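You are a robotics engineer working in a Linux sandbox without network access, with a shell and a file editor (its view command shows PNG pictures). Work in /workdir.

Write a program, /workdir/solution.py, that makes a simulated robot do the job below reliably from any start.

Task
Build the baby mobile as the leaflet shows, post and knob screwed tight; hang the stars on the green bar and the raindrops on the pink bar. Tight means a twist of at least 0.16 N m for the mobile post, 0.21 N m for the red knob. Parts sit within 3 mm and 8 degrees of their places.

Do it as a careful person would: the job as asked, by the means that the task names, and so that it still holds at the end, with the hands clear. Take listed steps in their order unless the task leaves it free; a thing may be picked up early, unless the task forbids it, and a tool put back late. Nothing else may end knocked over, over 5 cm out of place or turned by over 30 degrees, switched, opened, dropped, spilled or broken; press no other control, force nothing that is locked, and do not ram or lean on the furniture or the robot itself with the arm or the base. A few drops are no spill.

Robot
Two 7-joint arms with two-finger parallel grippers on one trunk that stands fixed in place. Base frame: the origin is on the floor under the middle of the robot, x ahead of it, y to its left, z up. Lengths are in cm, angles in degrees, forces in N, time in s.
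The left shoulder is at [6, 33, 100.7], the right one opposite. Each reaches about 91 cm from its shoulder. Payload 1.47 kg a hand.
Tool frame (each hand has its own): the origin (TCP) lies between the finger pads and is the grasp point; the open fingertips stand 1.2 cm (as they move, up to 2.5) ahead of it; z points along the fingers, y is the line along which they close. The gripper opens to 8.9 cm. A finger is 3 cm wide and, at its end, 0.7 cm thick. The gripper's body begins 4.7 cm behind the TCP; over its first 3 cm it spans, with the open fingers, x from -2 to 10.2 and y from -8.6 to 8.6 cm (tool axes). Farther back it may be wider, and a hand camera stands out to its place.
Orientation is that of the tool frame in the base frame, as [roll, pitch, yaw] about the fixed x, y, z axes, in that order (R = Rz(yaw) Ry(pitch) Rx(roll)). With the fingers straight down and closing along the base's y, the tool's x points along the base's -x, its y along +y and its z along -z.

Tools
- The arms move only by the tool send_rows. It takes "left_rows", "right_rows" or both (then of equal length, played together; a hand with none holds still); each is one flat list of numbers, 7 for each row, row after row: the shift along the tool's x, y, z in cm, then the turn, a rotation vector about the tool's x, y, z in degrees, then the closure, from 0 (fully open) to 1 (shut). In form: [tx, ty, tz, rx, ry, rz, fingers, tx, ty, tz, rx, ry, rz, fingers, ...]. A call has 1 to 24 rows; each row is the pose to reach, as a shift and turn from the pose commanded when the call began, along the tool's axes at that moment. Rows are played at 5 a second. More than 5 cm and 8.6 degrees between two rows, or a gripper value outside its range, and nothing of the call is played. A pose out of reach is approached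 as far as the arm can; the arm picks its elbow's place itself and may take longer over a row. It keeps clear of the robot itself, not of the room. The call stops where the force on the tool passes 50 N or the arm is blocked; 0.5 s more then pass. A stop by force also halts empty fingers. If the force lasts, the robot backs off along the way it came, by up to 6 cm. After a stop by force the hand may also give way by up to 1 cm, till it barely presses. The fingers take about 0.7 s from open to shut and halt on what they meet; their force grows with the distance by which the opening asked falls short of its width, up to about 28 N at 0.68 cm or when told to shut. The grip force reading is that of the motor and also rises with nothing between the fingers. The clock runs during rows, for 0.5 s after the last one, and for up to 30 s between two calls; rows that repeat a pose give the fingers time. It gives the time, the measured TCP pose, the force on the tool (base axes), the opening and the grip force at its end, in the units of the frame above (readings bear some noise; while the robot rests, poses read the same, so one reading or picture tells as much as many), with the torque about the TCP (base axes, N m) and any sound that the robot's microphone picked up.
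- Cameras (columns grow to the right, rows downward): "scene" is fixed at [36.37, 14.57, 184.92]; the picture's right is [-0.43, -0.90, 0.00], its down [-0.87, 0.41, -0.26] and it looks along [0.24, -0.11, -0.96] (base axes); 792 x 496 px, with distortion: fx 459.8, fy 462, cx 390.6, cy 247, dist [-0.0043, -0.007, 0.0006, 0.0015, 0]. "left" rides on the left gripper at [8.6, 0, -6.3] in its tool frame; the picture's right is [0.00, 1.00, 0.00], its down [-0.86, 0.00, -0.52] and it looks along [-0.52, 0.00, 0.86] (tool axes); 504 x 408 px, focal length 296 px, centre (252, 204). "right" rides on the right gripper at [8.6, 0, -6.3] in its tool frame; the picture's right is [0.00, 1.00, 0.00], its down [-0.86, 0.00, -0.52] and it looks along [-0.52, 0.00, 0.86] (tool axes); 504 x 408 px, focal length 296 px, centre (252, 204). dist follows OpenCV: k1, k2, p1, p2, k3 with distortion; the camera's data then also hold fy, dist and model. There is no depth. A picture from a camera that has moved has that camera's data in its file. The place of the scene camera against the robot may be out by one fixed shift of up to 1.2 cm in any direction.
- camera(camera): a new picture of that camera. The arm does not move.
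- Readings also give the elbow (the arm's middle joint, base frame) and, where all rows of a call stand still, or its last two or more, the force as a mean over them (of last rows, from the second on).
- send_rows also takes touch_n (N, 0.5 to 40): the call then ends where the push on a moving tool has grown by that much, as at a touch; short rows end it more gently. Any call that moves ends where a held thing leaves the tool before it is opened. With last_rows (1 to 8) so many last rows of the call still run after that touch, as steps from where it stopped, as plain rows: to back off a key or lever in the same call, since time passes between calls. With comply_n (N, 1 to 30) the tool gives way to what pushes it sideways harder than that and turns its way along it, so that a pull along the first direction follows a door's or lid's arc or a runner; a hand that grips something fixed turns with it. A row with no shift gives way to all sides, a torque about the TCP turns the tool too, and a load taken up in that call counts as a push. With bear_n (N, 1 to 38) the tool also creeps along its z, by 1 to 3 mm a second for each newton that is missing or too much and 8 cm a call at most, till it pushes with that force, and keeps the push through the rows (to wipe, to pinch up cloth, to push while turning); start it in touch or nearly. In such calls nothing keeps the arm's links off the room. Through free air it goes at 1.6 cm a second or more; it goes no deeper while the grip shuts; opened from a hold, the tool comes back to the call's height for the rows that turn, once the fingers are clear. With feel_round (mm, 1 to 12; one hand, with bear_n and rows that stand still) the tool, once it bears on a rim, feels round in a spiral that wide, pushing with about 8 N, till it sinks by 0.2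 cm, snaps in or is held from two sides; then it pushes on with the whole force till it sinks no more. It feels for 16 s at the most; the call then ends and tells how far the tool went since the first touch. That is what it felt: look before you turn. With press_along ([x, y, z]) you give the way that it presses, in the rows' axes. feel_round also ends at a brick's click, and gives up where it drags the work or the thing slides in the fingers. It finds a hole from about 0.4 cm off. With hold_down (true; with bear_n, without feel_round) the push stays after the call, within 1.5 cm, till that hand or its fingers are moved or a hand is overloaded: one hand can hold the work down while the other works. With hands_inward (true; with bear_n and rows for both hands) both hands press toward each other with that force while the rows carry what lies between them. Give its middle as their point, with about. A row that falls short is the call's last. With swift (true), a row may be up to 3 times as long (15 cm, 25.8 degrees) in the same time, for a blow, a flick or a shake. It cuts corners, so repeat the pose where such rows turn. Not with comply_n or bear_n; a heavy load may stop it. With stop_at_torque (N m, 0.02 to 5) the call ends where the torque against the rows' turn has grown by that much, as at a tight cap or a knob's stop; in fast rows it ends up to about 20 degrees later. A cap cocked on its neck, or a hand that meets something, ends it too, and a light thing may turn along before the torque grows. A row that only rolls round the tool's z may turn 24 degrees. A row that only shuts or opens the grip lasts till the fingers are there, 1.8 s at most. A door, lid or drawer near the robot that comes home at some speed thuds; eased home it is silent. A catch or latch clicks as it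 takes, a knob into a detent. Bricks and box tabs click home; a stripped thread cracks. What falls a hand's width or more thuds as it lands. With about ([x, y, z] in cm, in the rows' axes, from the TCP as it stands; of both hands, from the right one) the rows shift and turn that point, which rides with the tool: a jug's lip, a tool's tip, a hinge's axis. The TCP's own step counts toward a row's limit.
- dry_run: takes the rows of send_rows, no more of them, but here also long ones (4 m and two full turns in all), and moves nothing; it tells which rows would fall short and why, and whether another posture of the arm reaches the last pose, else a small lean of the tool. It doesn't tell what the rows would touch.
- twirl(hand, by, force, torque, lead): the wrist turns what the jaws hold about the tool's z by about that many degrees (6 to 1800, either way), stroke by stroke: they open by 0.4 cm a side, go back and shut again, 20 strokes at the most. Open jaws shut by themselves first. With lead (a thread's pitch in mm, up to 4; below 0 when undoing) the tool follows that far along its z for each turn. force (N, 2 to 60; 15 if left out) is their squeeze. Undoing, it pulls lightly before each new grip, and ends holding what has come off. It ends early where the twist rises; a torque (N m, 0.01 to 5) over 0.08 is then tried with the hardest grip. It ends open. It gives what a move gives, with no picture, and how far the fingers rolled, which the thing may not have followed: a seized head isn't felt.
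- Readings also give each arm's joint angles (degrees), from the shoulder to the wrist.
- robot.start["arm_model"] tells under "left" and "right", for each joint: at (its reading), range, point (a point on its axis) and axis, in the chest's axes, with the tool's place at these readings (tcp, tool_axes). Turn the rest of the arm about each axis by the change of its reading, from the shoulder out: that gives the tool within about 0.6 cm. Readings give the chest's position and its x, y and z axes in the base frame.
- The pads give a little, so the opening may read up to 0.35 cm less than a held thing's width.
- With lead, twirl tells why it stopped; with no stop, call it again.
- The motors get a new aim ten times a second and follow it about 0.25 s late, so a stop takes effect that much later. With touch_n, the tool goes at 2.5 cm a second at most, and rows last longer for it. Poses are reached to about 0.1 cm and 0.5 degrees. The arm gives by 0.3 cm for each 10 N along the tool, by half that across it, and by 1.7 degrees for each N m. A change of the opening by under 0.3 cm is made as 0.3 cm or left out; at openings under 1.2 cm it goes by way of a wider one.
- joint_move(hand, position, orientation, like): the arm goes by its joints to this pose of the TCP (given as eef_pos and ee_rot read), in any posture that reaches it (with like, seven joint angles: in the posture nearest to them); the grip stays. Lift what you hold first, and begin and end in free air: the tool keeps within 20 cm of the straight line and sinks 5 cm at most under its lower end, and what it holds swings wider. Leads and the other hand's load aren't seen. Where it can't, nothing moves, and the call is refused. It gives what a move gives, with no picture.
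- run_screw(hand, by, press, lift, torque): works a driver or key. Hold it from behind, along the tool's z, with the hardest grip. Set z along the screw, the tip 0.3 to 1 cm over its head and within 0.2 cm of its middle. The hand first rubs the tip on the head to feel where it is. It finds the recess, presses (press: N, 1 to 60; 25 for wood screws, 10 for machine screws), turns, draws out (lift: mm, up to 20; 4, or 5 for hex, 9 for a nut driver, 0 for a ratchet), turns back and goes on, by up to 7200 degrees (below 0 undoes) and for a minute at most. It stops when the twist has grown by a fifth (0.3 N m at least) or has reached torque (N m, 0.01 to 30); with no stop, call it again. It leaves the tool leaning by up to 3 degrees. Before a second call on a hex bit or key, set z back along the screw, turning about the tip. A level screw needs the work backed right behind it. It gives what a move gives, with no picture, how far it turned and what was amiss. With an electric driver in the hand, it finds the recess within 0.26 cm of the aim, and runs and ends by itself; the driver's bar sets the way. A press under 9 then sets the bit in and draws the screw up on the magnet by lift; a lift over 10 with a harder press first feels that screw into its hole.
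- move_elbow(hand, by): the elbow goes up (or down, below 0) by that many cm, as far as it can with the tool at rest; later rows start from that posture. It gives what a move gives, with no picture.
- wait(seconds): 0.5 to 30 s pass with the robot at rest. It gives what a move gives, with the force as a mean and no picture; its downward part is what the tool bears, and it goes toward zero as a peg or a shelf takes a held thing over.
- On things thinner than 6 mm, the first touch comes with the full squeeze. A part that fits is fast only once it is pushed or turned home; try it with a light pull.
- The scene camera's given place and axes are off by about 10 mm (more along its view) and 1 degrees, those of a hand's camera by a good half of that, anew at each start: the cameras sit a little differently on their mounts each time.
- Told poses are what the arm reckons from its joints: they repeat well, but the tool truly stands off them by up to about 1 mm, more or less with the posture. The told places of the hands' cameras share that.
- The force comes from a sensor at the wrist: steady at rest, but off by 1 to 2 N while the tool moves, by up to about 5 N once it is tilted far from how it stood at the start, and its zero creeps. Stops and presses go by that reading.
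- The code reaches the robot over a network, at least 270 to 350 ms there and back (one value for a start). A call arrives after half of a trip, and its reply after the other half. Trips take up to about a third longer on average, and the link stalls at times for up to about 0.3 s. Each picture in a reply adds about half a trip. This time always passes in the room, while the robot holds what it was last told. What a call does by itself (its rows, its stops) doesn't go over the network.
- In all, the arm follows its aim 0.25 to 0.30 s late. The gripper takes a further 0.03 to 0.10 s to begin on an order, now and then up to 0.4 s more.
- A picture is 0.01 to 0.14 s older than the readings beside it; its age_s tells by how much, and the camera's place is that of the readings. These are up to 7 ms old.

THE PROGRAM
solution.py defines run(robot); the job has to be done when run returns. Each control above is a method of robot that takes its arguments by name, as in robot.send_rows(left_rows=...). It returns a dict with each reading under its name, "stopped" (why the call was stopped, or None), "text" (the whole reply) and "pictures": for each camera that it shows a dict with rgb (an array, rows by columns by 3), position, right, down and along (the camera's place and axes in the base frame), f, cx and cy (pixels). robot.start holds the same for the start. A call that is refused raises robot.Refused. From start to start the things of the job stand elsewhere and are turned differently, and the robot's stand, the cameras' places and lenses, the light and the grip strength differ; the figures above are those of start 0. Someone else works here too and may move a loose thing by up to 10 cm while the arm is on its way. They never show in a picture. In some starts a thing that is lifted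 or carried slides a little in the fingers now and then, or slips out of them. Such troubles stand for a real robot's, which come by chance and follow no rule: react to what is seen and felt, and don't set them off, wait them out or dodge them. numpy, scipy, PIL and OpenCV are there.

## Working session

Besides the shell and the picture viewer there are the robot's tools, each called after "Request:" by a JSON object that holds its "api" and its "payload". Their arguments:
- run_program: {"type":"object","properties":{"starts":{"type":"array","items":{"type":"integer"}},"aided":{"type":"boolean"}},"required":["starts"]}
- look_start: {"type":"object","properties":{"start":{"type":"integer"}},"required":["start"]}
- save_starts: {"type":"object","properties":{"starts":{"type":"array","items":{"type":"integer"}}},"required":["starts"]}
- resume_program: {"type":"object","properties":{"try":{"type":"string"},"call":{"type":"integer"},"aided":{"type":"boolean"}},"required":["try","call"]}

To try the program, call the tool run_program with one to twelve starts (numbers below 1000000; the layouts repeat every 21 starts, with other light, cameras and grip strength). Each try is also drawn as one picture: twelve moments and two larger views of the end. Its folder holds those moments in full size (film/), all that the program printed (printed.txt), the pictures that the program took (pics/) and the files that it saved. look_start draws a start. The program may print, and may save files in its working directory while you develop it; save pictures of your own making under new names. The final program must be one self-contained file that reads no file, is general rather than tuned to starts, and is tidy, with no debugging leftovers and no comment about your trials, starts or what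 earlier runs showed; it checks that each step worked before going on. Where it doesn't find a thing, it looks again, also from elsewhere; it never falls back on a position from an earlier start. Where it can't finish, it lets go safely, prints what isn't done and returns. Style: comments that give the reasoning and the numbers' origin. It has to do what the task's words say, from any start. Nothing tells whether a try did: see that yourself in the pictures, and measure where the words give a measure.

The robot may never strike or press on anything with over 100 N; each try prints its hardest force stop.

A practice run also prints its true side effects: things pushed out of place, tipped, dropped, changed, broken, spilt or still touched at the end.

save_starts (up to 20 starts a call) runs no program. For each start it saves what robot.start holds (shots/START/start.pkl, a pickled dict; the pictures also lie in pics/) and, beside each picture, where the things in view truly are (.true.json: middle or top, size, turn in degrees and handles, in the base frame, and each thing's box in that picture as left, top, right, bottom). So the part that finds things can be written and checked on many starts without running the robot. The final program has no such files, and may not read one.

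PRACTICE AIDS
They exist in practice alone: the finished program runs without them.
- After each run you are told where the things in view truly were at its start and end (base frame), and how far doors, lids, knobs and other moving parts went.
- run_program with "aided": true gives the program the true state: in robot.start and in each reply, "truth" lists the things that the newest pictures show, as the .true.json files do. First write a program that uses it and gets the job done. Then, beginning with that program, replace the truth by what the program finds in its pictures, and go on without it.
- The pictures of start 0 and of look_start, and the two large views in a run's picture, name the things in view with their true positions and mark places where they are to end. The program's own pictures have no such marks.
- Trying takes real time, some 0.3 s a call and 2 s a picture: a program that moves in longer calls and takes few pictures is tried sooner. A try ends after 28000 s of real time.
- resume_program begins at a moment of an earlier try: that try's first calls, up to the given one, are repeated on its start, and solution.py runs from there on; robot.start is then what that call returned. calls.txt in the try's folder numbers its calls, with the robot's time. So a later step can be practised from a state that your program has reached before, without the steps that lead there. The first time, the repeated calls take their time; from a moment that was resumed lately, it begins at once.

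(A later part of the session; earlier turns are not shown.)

```bash
cd /workdir; W=230 w/L 028_start93 560 700; echo ....; W=260 w/L 028_start93 860 1000
```

```text
[560] send {bear_n: 8} [60.7 4.61 101.21] [179.2 0.2 101.3] F [3.7 0.4 7.3] T [-0.04 0.08 0.3] 
[572] foot 0.95 n 1091 [60.6 4.83 74.02] [0. -0.1 106.8] err [-0.1 0.02 -0.03] ty 142.0 tt 0
[572] misfit knob [0.01 -0.03 -0.18] [0. -0.8 0.1] err [-0.1 0.03 -0.] ty 179.0 tt 0
[572] === STEP 9 hang 
[572] choose star [76.36 -23.41 74.81] 0
[572] take right star 
[578] star 0.89 n 165 [78.1 -24.77 74.81] [-0.1 -0.2 -36.5] err [0.01 -0.07 -0.] ty -127.0 tt 90
[581] star 0.88 n 340 [78.07 -24.76 74.81] [-0.2 -0.6 -36.7] err [-0.02 -0.05 -0.02] ty -127.0 tt 90
[587] grip right True 3.56/3.6 20.7 [77.59 -24.39 77.16] [179.9 -15.6 -37.] F [-0.5 0.5 0.8]
[592] star 0.83 n 110 [-0.35 -0.02 2.7] [-179.7 -18.5 0.] held err [-0.22 0.02 -0.25] ty -127.0 tt 90
[592] in hand [-0.24 -0. 2.67] [-179.4 -18.8 0.1] first [-0.15 -0.01 2.47] [179.7 -14.7 -0.] err [-0.15 -0.04 -0.18] ty -127.0 tt 90
[592] move_aside star 
[592] TROUBLE there is no place for the star < move_aside < fetch < hang
[593] === STEP 9 hang 
[593] choose star [-2.47 -0. 1.91] 72.06710650203854
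[595] star 0.84 n 112 [-0.36 -0.02 2.72] [-179.8 -18.7 0.2] held err [-0.15 0.12 -0.26] ty -127.0 tt 90
[595] in hand [-0.26 -0.01 2.69] [-179.5 -19. 0.2] first [-0.15 -0.01 2.47] [179.7 -14.7 -0.] err [-0.09 0.05 -0.19] ty -127.0 tt 90
[595] move_aside star 
[595] TROUBLE there is no place for the star < move_aside < fetch < hang
[596] === STEP 9 hang 
[596] find foot
[606] foot 0.93 n 867 [60.62 4.84 73.98] [-0. 0. 106.7] err [-0.08 0.04 -0.07] ty 142.0 tt 0
[606] choose star [-2.49 -0.01 1.92] 72.03217392853742
[608] star 0.74 n 100 [-0.19 -0.02 2.56] [-180. -14.5 0.6] held err [-0.06 0.11 -0.15] ty -128.0 tt 105
[608] in hand [-0.05 0. 2.43] [180. -15. 0.] first [-0.15 -0.01 2.47] [179.7 -14.7 -0.] err [0.02 -0.01 0.] ty -128.0 tt 105
[608] fetched right goal tool [64.55 -8.2 96.62] [0. -75. -73.3] in hand [-0.05 0. 2.43] [180. -15. 0.]
[608] bring right 
[617] star 0.59 n 78 [-0.29 -0.04 2.71] [-179.6 -15.9 -0.3] held err [-0.15 0.22 -0.16] ty 17.0 tt 0
[617] in hand [-0.05 0. 2.43] [180. -15. 0.] first [-0.15 -0.01 2.47] [179.7 -14.7 -0.] err [-0.04 -0.05 -0.] ty 17.0 tt 0
[617] slow check_grip 10
[617] mobile [60.67 4.78 73.95] [0. 0. 106.6] err [-0.03 -0.02 -0.1] ty 142.0 tt 0
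[623] mobile [60.67 4.79 73.9] [0. 0. 106.7] err [-0.03 -0.01 -0.15] ty 142.0 tt 0
[630] misfit star [-0.26 0.04 -0.41] [0.8 0.1 -1.7] err [0.12 -0.1 0.13] ty 17.0 tt 2
[636] misfit star [-0.08 0.03 -0.11] [-1.6 -0.5 -1.1] err [0.12 -0.1 0.13] ty 17.0 tt 2
[636] === STEP 10 hang 
[636] find star
[648] star 0.86 n 303 [60.75 -10.59 74.88] [-0.1 -0.3 23.4] err [0.09 -0.02 0.07] ty -67.0 tt 90
[648] choose star [58.59 -11.52 74.87] 180
[648] turn_mobile 180.00
[660] mobile [60.63 4.77 73.98] [0. 0. 106.8] err [-0.07 -0.03 -0.07] ty 142.0 tt 0
[669] grip left True 3.19/3.2 20.7 [60.62 4.7 101.28] [179.6 0.2 62.9] F [0.6 0. -0.6]
[676] mobile [60.64 4.51 73.95] [0. 0. -74.8] err [0.04 0.11 -0.1] ty -39.0 tt 0
[676] take right star 
[681] star 0.93 n 187 [60.63 -10.59 74.77] [-0. -0.5 23.6] err [-0.03 -0.04 -0.05] ty -67.0 tt 90
[687] grip right True 3.56/3.6 21.2 [60.04 -10.84 77.1] [180. -15.3 23.3] F [0. 0.5 0.5]
[692] star 0.86 n 112 [-0.23 -0.03 2.64] [-179. -18.3 -0.5] held err [-0.18 -0.08 -0.22] ty -66.0 tt 90
[692] in hand [-0.17 -0.01 2.63] [-179.2 -18.5 -0.3] first [-0.06 -0.02 2.44] [-179.8 -14.6 -0.2] err [-0.12 -0.07 -0.18] ty -66.0 tt 90
[692] move_aside star 
[692] TROUBLE there is no place for the star < move_aside < fetch < hang
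[693] === STEP 10 hang 
[693] choose star [-2.4 0. 1.88] 70.75329673842364
[695] star 0.85 n 114 [-0.27 -0.03 2.67] [-179.3 -18.6 -0.4] held err [-0.18 -0.08 -0.24] ty -66.0 tt 90
[695] in hand [-0.2 -0. 2.66] [-179.5 -18.9 -0.2] first [-0.06 -0.02 2.44] [-179.8 -14.6 -0.2] err [-0.12 -0.07 -0.2] ty -66.0 tt 90
[695] move_aside star 
[695] TROUBLE there is no place for the star < move_aside < fetch < hang
[696] === STEP 10 hang 
[696] find foot
....
[864] find raindrop
[873] raindrop 0.93 n 274 [76.25 -8.41 74.78] [-0.2 0.1 18.1] err [-0.08 -0.04 -0.01] ty -72.0 tt 90
[873] move_aside raindrop 
[873] push raindrop right 
[877] raindrop 0.89 n 83 [76.19 -8.37 74.8] [-0.1 -0.1 19.9] err [-0.11 -0.08 -0.01] ty -72.0 tt 90
[884] find raindrop
[895] raindrop 0.94 n 262 [71.76 -8.97 74.8] [-0. 0. 16.] err [-0. -0.09 -0.] ty -74.0 tt 90
[895] move_aside raindrop 
[895] take left raindrop 
[904] raindrop 0.95 n 136 [71.65 -8.83 74.73] [-0. 0.3 15.9] err [-0.11 0.06 -0.06] ty -74.0 tt 90
[904] TROUBLE the raindrop cannot be taken as planned < take < move_aside < fetch < hang
[905] === STEP 12 hang 
[905] choose raindrop [68.79 -9.64 74.74] 60
[905] turn_mobile 60.00
[917] mobile [59.39 5.32 74.] [0. 0. -61.9] err [-0.01 0.12 -0.05] ty -26.0 tt 0
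[926] grip left True 3.16/3.2 20.4 [59.41 5.28 101.38] [-179.9 0.3 2.8] F [0.6 0.2 -0.4]
[933] mobile [59.49 5.53 73.93] [0. 0. -116.3] err [0.09 0.03 -0.12] ty -80.0 tt 0
[933] take right raindrop 
[939] raindrop 0.95 n 170 [71.78 -9.01 74.79] [0. -0.3 15.6] err [0.01 -0.11 -0.02] ty -74.0 tt 90
[942] raindrop 0.97 n 382 [71.74 -9.02 74.81] [-0. -0.8 15.8] err [-0.02 -0.12 -0.03] ty -74.0 tt 90
[948] grip right True 4.59/4.6 20.6 [66.48 -10.53 76.79] [179.6 -0.9 31.] F [0. -0.5 -0.1]
[953] raindrop 0.90 n 165 [5.19 1.36 2.18] [179.6 -0.3 14.6] held err [-0.14 -0.18 -0.17] ty -74.0 tt 90
[953] in hand [5.26 1.41 2.07] [180. -0.2 15.] first [5.22 1.36 2.06] [179.8 0.4 14.4] err [-0.06 -0.17 -0.07] ty -74.0 tt 90
[953] fetched right goal tool [47.55 11.42 91.68] [89.4 -75. 64.3] in hand [5.26 1.41 2.07] [180. -0.2 15.]
[953] bring right 
[955] TEXT send_rows [right hand out of reach, approached as far as the arm can: row 4 (row 4: the arm would meet the other arm; short by 0.7 cm and 2.0 degrees)]
[955] TROUBLE the right arm did not arrive: out of reach < play < travel < go < bring < hang
[956] === STEP 12 hang 
[956] find foot
[969] foot 0.93 n 854 [59.4 5.57 74.02] [-0.1 -0. -116.3] err [0. 0.07 -0.03] ty -80.0 tt 0
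[969] choose raindrop [2.39 0.64 2.06] 240
[971] raindrop 0.84 n 161 [5.16 1.35 2.24] [178.8 -1. 14.6] held err [-0.19 0.1 -0.1] ty -143.0 tt 91
[971] in hand [5.26 1.41 2.07] [180. -0.2 15.] first [5.22 1.36 2.06] [179.8 0.4 14.4] err [-0.13 0. 0.02] ty -143.0 tt 91
[971] fetched right goal tool [47.45 11.47 91.75] [89.4 -75. 64.3] in hand [5.26 1.41 2.07] [180. -0.2 15.]
[971] bring right 
[974] TEXT send_rows [right hand out of reach, approached as far as the arm can: row 4 (row 4: the arm would meet the other arm; short by 2.3 cm and 4.0 degrees)]
[974] TROUBLE the right arm did not arrive: out of reach < play < travel < go < bring < hang
[975] === STEP 12 hang 
[975] choose raindrop [2.39 0.64 2.06] 240
[977] raindrop 0.85 n 155 [5.16 1.38 2.26] [178.9 -0.6 14.9] held err [0.12 -0.16 -0.12] ty -130.0 tt 5
[977] in hand [5.26 1.41 2.07] [180. -0.2 15.] first [5.22 1.36 2.06] [179.8 0.4 14.4] err [-0.01 -0.06 -0.02] ty -130.0 tt 5
[977] fetched right goal tool [47.45 11.47 91.75] [89.4 -75. 64.3] in hand [5.26 1.41 2.07] [180. -0.2 15.]
[977] bring right 
[978] TEXT send_rows [right hand out of reach, approached as far as the arm can: row 1 (row 1: the arm would meet the other arm; short by 1.4 cm and 2.0 degrees)]
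[978] TROUBLE the right arm did not arrive: out of reach < play < travel < go < bring < hang
[979] === STEP 12 hang 
[979] choose raindrop [2.39 0.64 2.06] 240
[981] raindrop 0.85 n 156 [5.16 1.38 2.27] [178.6 -0.7 15.] held err [0.17 -0.12 -0.14] ty -129.0 tt 5
[981] in hand [5.26 1.41 2.07] [180. -0.2 15.] first [5.22 1.36 2.06] [179.8 0.4 14.4] err [0.03 -0.02 -0.04] ty -129.0 tt 5
[981] fetched right goal tool [47.45 11.47 91.75] [89.4 -75. 64.3] in hand [5.26 1.41 2.07] [180. -0.2 15.]
[981] bring right 
[982] TEXT send_rows [right hand out of reach, approached as far as the arm can: row 2 (row 2: the arm would meet the other arm; short by 2.9 cm and 3.0 degrees)]
[982] TROUBLE the right arm did not arrive: out of reach < play < travel < go < bring < hang
[983] === STEP 12 hang 
[983] find foot
[994] foot 0.94 n 853 [59.44 5.55 74.01] [-0.1 -0.1 -116.3] err [0.04 0.05 -0.04] ty -80.0 tt 0
[994] choose raindrop [2.39 0.64 2.06] 240
[996] raindrop 0.82 n 153 [5.16 1.34 2.23] [178.9 -0.7 14.4] held err [-0.1 0.03 -0.14] ty -143.0 tt 91
[996] in hand [5.26 1.41 2.07] [180. -0.2 15.] first [5.22 1.36 2.06] [179.8 0.4 14.4] err [-0.04 -0.07 -0.01] ty -143.0 tt 91
[996] fetched right goal tool [47.5 11.44 91.75] [89.4 -75. 64.3] in hand [5.26 1.41 2.07] [180. -0.2 15.]
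[996] bring right 
```

```bash
cd /workdir; ls; wc -l m/*; cat m/0_head.py m/1_parts.py
```

```text
m
mk.sh
pics
runs
shots
solution.py
start0
w
   121 m/0_head.py
   274 m/1_parts.py
   381 m/2_vision.py
   345 m/3_arm.py
   231 m/4_bench.py
   336 m/5_handle.py
   473 m/6_job.py
   129 m/9_dev.py
  2290 total
"""Builds the baby mobile: foot, post, drum, green bar, pink bar, knob, stars, raindrops.

Every part has a solid model. Its outline is fitted to the edges in the pictures, on the table,
in the fingers and on the mobile. A small planner chooses arm, grip and path from those poses.
Each step looks, acts and checks; one that did not work is begun again from a fresh look.

Units are cm, degrees, N and N m. A pose is a 4 x 4 matrix; most functions also take stacks.
"""
import contextlib
import copy
import functools
import itertools
from collections import namedtuple

import cv2
import numpy as np
from scipy.spatial import ConvexHull, cKDTree
from scipy.spatial.transform import Rotation

TABLE = 74.0  # height of the table top
X, Y, Z = np.eye(3)


class Trouble(Exception):
    """An attempt did not work; its step may be begun again from a fresh look."""


# ---------------------------------------------------------------- geometry

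def norm(v):
    return np.linalg.norm(v, axis=-1)


def unit(v):
    return v / np.maximum(norm(v), 1e-9)[..., None]


def ramp(value, zero, one):
    return np.clip((value - zero) / (one - zero), 0, 1)


def wrap(angle, period=360):
    return (angle + period / 2) % period - period / 2


def shift(offset):
    offset = np.asarray(offset, float)
    pose = np.tile(np.eye(4), offset.shape[:-1] + (1, 1))
    pose[..., :3, 3] = offset
    return pose


def turn(rotation_vector):
    vector = np.asarray(rotation_vector, float)
    pose = shift(np.zeros_like(vector))
    pose[..., :3, :3] = Rotation.from_rotvec(vector, degrees=True).as_matrix()
    return pose


def turns(axis, angles):
    return turn(np.outer(angles, axis))


def swing(pose, point, rotation_vector):
    """The pose after a turn about a point, both in the outer frame."""
    return shift(point) @ turn(rotation_vector) @ shift(-point) @ pose


def frame(z, x, origin=(0, 0, 0)):
    z = unit(np.asarray(z, float))
    y = unit(np.cross(z, x))
    pose = shift(origin)
    pose[:3, :3] = np.column_stack([np.cross(y, z), y, z])
    return pose


def place(pose):
    return pose[..., :3, 3]


def rotation_vector(pose):
    return Rotation.from_matrix(pose[..., :3, :3]).as_rotvec(degrees=True)


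def carry(pose, points):
    """Points of the pose's own frame, in the outer frame."""
    return points @ np.swapaxes(pose[..., :3, :3], -1, -2) + place(pose)[..., None, :]


def heading(v):
    return np.degrees(np.arctan2(v[..., 1], v[..., 0]))


def toward(angle):
    return np.array([np.cos(np.radians(angle)), np.sin(np.radians(angle)), 0])


def angle_between(a, b):
    return np.degrees(np.arccos(np.clip(np.sum(unit(a) * unit(b), -1), -1, 1)))


def thin(points, cell):
    """Indices of one point for each grid cell."""
    return np.unique(np.floor(points / cell).astype(int), axis=0, return_index=True)[1]


def grid(reach, cell):
    """Points of a level square grid round the origin."""
    steps = np.arange(-reach, reach, cell)
    return np.stack(np.meshgrid(steps, steps, [0.0]), -1).reshape(-1, 3)


def level_distance(a, b):
    return norm((a - b)[..., :2])


inverse = np.linalg.inv


def alike(a, b, distance, angle):
    return norm(place(a) - place(b)) < distance and norm(rotation_vector(a @ inverse(b))) < angle


# ---------------------------------------------------------------- solid models

class Piece:
    """A convex solid of one colour, with sample points along its edges and on its faces."""

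    def __init__(self, colour, corners):
        corners = np.asarray(corners, float)
        hull = ConvexHull(corners)
        self.colour, self.corners = colour, corners
        self.centre = corners.mean(0)
        self.radius = norm(corners - self.centre).max()
        self.planes = hull.equations[thin(hull.equations + 5e-5, 1e-4)]
        edges, skin = [], []
        for i, (triangle, neighbours) in enumerate(zip(hull.simplices, hull.neighbors)):
            for k, j in enumerate(neighbours):
                if i < j and hull.equations[i, :3] @ hull.equations[j, :3] < 0.99999:
                    a, b = corners[np.delete(triangle, k)]
                    count = int(norm(b - a) / 0.25) + 1
                    rest = np.r_[unit(b - a), self.centre, hull.equations[i], hull.equations[j]]
                    points = a + np.outer((np.arange(count) + 0.5) / count, b - a)
                    edges.append(np.c_[points, np.tile(rest, (count, 1))])
            a, b, c = corners[triangle]
            u, v = np.meshgrid(*(np.linspace(0, 1, int(norm(side) / 0.5) + 2)
                                 for side in (b - a, c - a)))
            inside = u + v <= 1
            skin.append(a + np.outer(u[inside], b - a) + np.outer(v[inside], c - a))
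        self.edges = np.vstack(edges)  # point, direction, piece's centre, the two faces' planes
        self.skin = np.vstack(skin)


def box(colour, xs, ys, zs):
    return Piece(colour, list(itertools.product(xs, ys, zs)))


def lathe(colour, profile, axis=Z, sides=24):
    """A round piece from (radius, position along the axis) pairs."""
    spokes = carry(turns(axis, np.arange(sides) * 360 / sides), Y[None])[:, 0]
    return Piece(colour, np.vstack([r * spokes + h * axis for r, h in profile]))


def hole(radius, height):
    """The mouth of a hole, drawn as a thin disc on its face."""
    return lathe('hole', [(radius, height - 0.01), (radius, height + 0.01)])


# A place to grip: the pads close along the axis, and the fingertips reach past the point by an
# overlap between least and most. The planner prefers grips of low cost.
Grip = namedtuple('Grip', 'point axis width least most cost')
SAME, SPINS = np.eye(4)[None], turns(Z, range(0, 360, 15))


class Shape:
    """A kind of part.

    rests: turns that lay it on a stable side, those that suit the job better first.
    twins: turns that leave it as it was.
    """

    def __init__(self, colour, pieces, rests=SAME, twins=SAME, grips=()):
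        self.colour, self.pieces, self.twins, self.grips = colour, pieces, twins, grips
        self.corners = np.vstack([p.corners for p in pieces])
        self.centre = (self.corners.min(0) + self.corners.max(0)) / 2
        self.radius = norm(self.corners - self.centre).max()
        self.edges = np.vstack([p.edges for p in pieces])
        self.edge_colours = np.concatenate([[p.colour] * len(p.edges) for p in pieces])
        skin = np.vstack([p.skin for p in pieces])
        self.skin = skin[thin(skin, 0.5)]
        rests = np.array(rests) @ shift(-self.centre)
        self.rests = shift(np.outer(-carry(rests, self.corners)[..., 2].min(1), Z)) @ rests

    def distance(self, points):
        """How far the points are outside it: exact off its faces, a little short off its edges."""
        return np.min([(points @ p.planes[:, :3].T + p.planes[:, 3]).max(-1) for p in self.pieces], 0)

    def plus(self, other, pose, colour=None):
        """This shape with another one added to it."""
        added = [Piece(colour or p.colour, carry(pose, p.corners)) for p in other.pieces]
        return Shape(self.colour, self.pieces + added)

    def rest_of(self, pose):
        """The number of the rest that is nearest to this pose."""
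        ups = (pose @ self.twins)[:, 2, :3]
        return int((ups @ self.rests[:, 2, :3].T).max(0).argmax())


def cross_bar(colour, notch):
    """A bar along x; its half-depth notch is on top (notch = 1) or underneath (-1)."""
    def block(xs, zs):  # with its long edges rounded
        return Piece(colour, [*itertools.product(xs, (-1.2, 1.2), np.multiply(zs, 0.88)),
                              *itertools.product(xs, (-1.12, 1.12), zs)])

    pieces = [block((-1.225, 1.225), (0, -0.8 * notch)), hole(0.55, 0), hole(0.55, -0.8 * notch)]
    bead = [(0.43, 12.53), (0.7, 12.88), (0.71, 13.36), (0.3, 13.8)]
    for end in (-1, 1):
        pieces += [block((1.225 * end, 10 * end), (-0.8, 0.8)), lathe('wood', bead, X * end, 12),
                   lathe('wood', [(0.43, 10), (0.43, 12.6)], X * end, 12)]
    # 3.4 cm off the middle the fingers clear the other bar and leave the hole in view.
    grips = [Grip(X * x, axis, width, -0.1, 0.9, x / 3 - 1) for x in (3.4, 5.8, 8.3)
             for axis, width in ((Y, 2.4), (Z, 1.6))]
    return Shape(colour, pieces, turns(X, (0, 90, 180)), turns(Z, (0, 180)), grips)


def ornament(colour, polygons, middle, edge_rests, body_grips=()):
    """An ornament cut from 1.6 cm board: its ring round the z axis, its body toward -x."""
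    ring = [[r * toward(b) for r in (1.15, 1.8) for b in (a, a + 15)] for a in range(0, 360, 15)]
    pieces = [Piece(colour, [corner + z * Z for corner in polygon for z in (-0.8, 0.8)])
              for polygon in ring + polygons]
    rests = [np.eye(4)] + [frame(-toward(a), Z).T for a in edge_rests]
    grips = [Grip(0 * X, toward(90 + a), 3.6, -0.1, 0.9, abs(a) / 40) for a in range(-45, 46, 15)]
    grips += [Grip(middle, Z, 1.6, 0, 1.2, 1), *body_grips]
    return Shape(colour, pieces, rests, turns(X, (0, 180)), grips)


def star():
    middle = -4.17 * X
    arm = ((0, 0), (1.6, -36), (2.78, -3.5), (2.78, 3.5), (1.6, 36))
    arms = [[middle + r * toward(a + b) for r, b in arm] for a in range(0, 360, 72)]
    # Its points are farther apart than a pad is wide, so the body's edge gives no firm grip.
    return ornament('yellow', arms, middle, (180, 108))


def raindrop():
    middle = -5.45 * X
    outline = [middle + 2.3 * toward(a) for a in range(60, 301, 10)]
    outline += [-1.65 * X + y * Y for y in (-0.5, 0.5)]
    grips = [Grip(middle, toward(90 + a), 4.6, -0.1, 0.9, 0.8) for a in (-15, 0, 15)]
    return ornament('blue', [outline], middle, (82,), grips)


# Outer sizes are those of the parts; the inner ones were measured in close pictures of them.
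FOOT = Shape('wood', [lathe('wood', [(7.5, 0), (7.52, 2.0), (7.2, 2.4)], sides=64),
                      lathe('steel', [(0.4, 2.4), (0.4, 3.7)], sides=12)],
             twins=SPINS, grips=[Grip(3.2 * Z, Y, 0.8, -0.25, 0.55, 0)])
# Lying, the post rests on its base and the end of its shaft. From above, the fingers only reach
# the shaft's last centimetre before the stud meets the palm.
POST = Shape('wood', [lathe('wood', [(2.2, 0), (2.2, 1.7), (1.25, 3.0)], sides=32),
                      lathe('wood', [(1.25, 3.0), (1.25, 17.0)]),
                      lathe('wood', [(0.5, 17.0), (0.5, 21.5)], sides=16),
                      lathe('steel', [(0.37, 21.5), (0.37, 22.8)], sides=12)],
             turns(Y, (0, 93.5)), SPINS,
             [Grip(Z * h, Y, 2.5, 0.35, 1.2, abs(h - 9) / 8) for h in (4.6, 7, 9.5, 12, 14.5)]
             + [Grip(Z * 16.45, Y, 2.5, 0.5, 0.55, 1.5), Grip(Z, Y, 4.4, 0.2, 1.2, 2)])
DRUM = Shape('white', [lathe('shade', [(2.8, -1.45), (2.8, 1.45)], sides=40),
                       *(lathe('white', [(2.8, z), (2.8, 0.98 * z)], sides=40) for z in (-1.5, 1.5)),
                       hole(0.55, 1.5), hole(0.55, -1.5)],
             turns(Y, (0, 90)), np.vstack([SPINS, turn(180 * Y) @ SPINS]),
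             [Grip(0 * Z, Y, 5.6, -0.3, 0.9, 0)])
KNOB = Shape('red', [lathe('red', [(1.03, -1.4), (1.6, -0.8), (1.6, 0.67), (0.85, 1.4)]),
                     hole(0.42, -1.4)],
             turns(Y, (0, 90, 180)), SPINS, [Grip(0 * Z, Y, 3.2, 0, 0.6, 0), Grip(0 * Z, Z, 2.8, 0.4, 1.0, 1)])
GREEN, PINK, STAR, RAINDROP = cross_bar('green', 1), cross_bar('pink', -1), star(), raindrop()
# The leaflet is a 42 cm sheet that leans back over its base; its lower edge is the x axis.
LEAN = np.tan(np.radians(30))
LEAFLET = Shape('paper', [Piece('paper', [(x, y + (z - 0.3) * LEAN, z) for x in (-21, 21)
                                          for y in (0, 0.1) for z in (0.3, 26.5)]),
                          box('mask', (-21, 21), (0.8, 19.3), (0, 0.1))])

# Where each part belongs in the foot's frame, from stacking their heights. The leaflet shows each
# ring midway between the bar's end and the bead; its middle hangs 0.72 cm under the peg's axis.
PLAY = 0.72
HUNG = turns(Z, (0, 180, 90, 270)) @ frame(X, Z, (11.26, 0, 23.2 - PLAY))
PLACES = {POST: [shift(2.4 * Z)], DRUM: [shift(20.9 * Z)], GREEN: [shift(23.2 * Z)],
          PINK: [shift(23.2 * Z) @ turn(90 * Z)], KNOB: [shift(25.4 * Z)],
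          STAR: HUNG[:2], RAINDROP: HUNG[2:]}
# The room that the mobile takes up, whichever way its bars point.
ENVELOPE = Shape('mask', [lathe('mask', [(radius, low), (radius, high)])
                          for radius, low, high in ((7.5, 0, 2.4), (2.2, 0, 26.8), (13.8, 22.4, 24))])


class Body:
    """A thing and where it is: in the base frame or, while it is held, in its tool's frame."""

    def __init__(self, name, shape, pose=None, holder=None):
        self.name, self.shape, self.pose, self.holder = name, shape, pose, holder
        self.sure = False  # whether a hand's camera has seen it there

    def at(self, pose):
        return Body(self.name, self.shape, pose, self.holder)

    def seen_from(self, view):
        """Its pose in the base frame at the time of that picture."""
        return view.tool @ self.pose if self.holder else self.pose

    @property
    def middle(self):
        return carry(self.pose, self.shape.centre[None])[0]

    @property
    def height(self):
        """Of its lowest point over the table."""
        return carry(self.pose, self.shape.corners)[:, 2].min() - TABLE

    def laid_flat(self):
        """As it would lie on the table, on the stable side that is nearest to its pose."""
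        ups = (self.shape.rests[:, None] @ self.shape.twins)[..., 2, :3].reshape(-1, 3) @ self.pose[:3, :3].T
        up = ups[ups[:, 2].argmax()]
        level = self.at(swing(self.pose, self.middle, unit(np.cross(up, Z)) * angle_between(up, Z)))
        return self.at(shift(-level.height * Z) @ level.pose)


# ---------------------------------------------------------------- the hand's own shape

OPEN = 8.88  # widest opening
PAD = 1.5    # half a finger's width


def fingertip(gap):
    """How far the fingertips stand ahead of the TCP: the linkage draws them back as it opens."""
    return np.interp(gap, (0, 1.3, 2.7, 4.5, 6.2, OPEN), (2.44, 2.51, 2.53, 2.39, 2.1, 1.26))


# Each finger as its camera sees it, from the pad's face and the tip; fitted to many pictures.
# Pieces of the colour 'mask' only hide things.
FINGERS = [Shape('black', [box('black', (-1.61, 1.61), (side * 0.055, side * 0.67), (-3.0, -0.44)),
                           box('black', (-1.39, 1.39), (side * -0.025, side * 0.055), (-5.5, -0.35)),
                           box('mask', (-1.3, 1.75), (side * 0.055, side * 1.0), (-6.5, -2.3)),
                           box('mask', (-1.0, 2.0), (side * 0.3, side * 4.5), (-8.0, -4.0))])
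           for side in (-1, 1)]


def hand_balls(gap):
    """Balls (x, y, z, radius) in the tool frame that fill the hand at this opening."""
    tip, balls = fingertip(gap), []
    knuckle = np.array([np.interp(gap, (1.8, OPEN), ends) for ends in ((4.6, 7.2), (-4.7, -6.8))])
    for side in (-1, 1):
        balls += [(x, side * (gap / 2 + y), tip, 0) for x in (-PAD, PAD) for y in (0, 0.7)]
        for xs, depths, r in (((-1.15, 0, 1.15), (0.35, 1.0), 0.35),
                              ((-0.85, 0.85), (1.7, 2.7, 3.7), 0.65)):
            balls += [(x, side * (gap / 2 + r), tip - d, r) for x in xs for d in depths]
        for y, z in np.linspace((gap / 2 + 1.6, tip - 5), knuckle, 3):
            balls.append((0, side * y, z, 1.5))
        balls += [(0, side * 2.8, -7.3, 2.6), (0, side * 1.6, -11.5, 3.8)]
    balls += [(0, 0, -7.3, 2.6), (-4.3, 0, -10.2, 2.5), (9.2, 0, -8.3, 2.1), (6.3, 0, -10.2, 1.5)]
    return np.array(balls + [(0, 0, z, 4.2) for z in (-16, -20, -24)])


class Holds(namedtuple('Holds', 'poses widths prices')):
    """Ways to hold a part: the tool's poses in the part's frame, and the widths between the pads."""

    def where(self, choice):
        return Holds(*(field[choice] for field in self))

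    def dearer(self, extra):
        """With these prices added: the cheapest first, and those of infinite price left out."""
        prices = self.prices + extra
        order = np.argsort(prices)[:np.isfinite(prices).sum()]
        return Holds(self.poses, self.widths, prices).where(order)

    @property
    def count(self):
        return len(self.prices)


@functools.cache
def holds_of(shape):
    """Each grip from every side, at several depths, in the pads' middle or toward their edges."""
    around = (turns(Y, range(0, 360, 15))[:, None] @ turns(Z, (0, 180))).reshape(-1, 4, 4)
    found = []
    for grip in shape.grips:
        facing = X if grip.axis @ Z else Z
        base = frame(facing, np.cross(grip.axis, facing), grip.point)
        balls = hand_balls(grip.width + 0.6)
        for overlap in np.arange(grip.most, grip.least - 0.01, -0.2):
            for aside in (0, -0.8, 0.8):
                poses = base @ around @ shift((aside, 0, overlap - fingertip(grip.width)))
                poses = poses[(shape.distance(carry(poses, balls[:, :3])) - balls[:, 3]).min(1) > 0.19]
                # A part's origin is its hole, which the camera should see.
                hidden = ramp(-place(inverse(poses))[:, 0], 1, 3)
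                prices = grip.cost + 2 * (grip.most - overlap) + 0.8 * abs(aside) + hidden
                found += [(twin @ poses, np.full(len(poses), grip.width), prices) for twin in shape.twins]
    holds = Holds(*map(np.concatenate, zip(*found)))
    return holds.where(thin(holds.poses.reshape(-1, 16) + 0.0123, 0.05))
```

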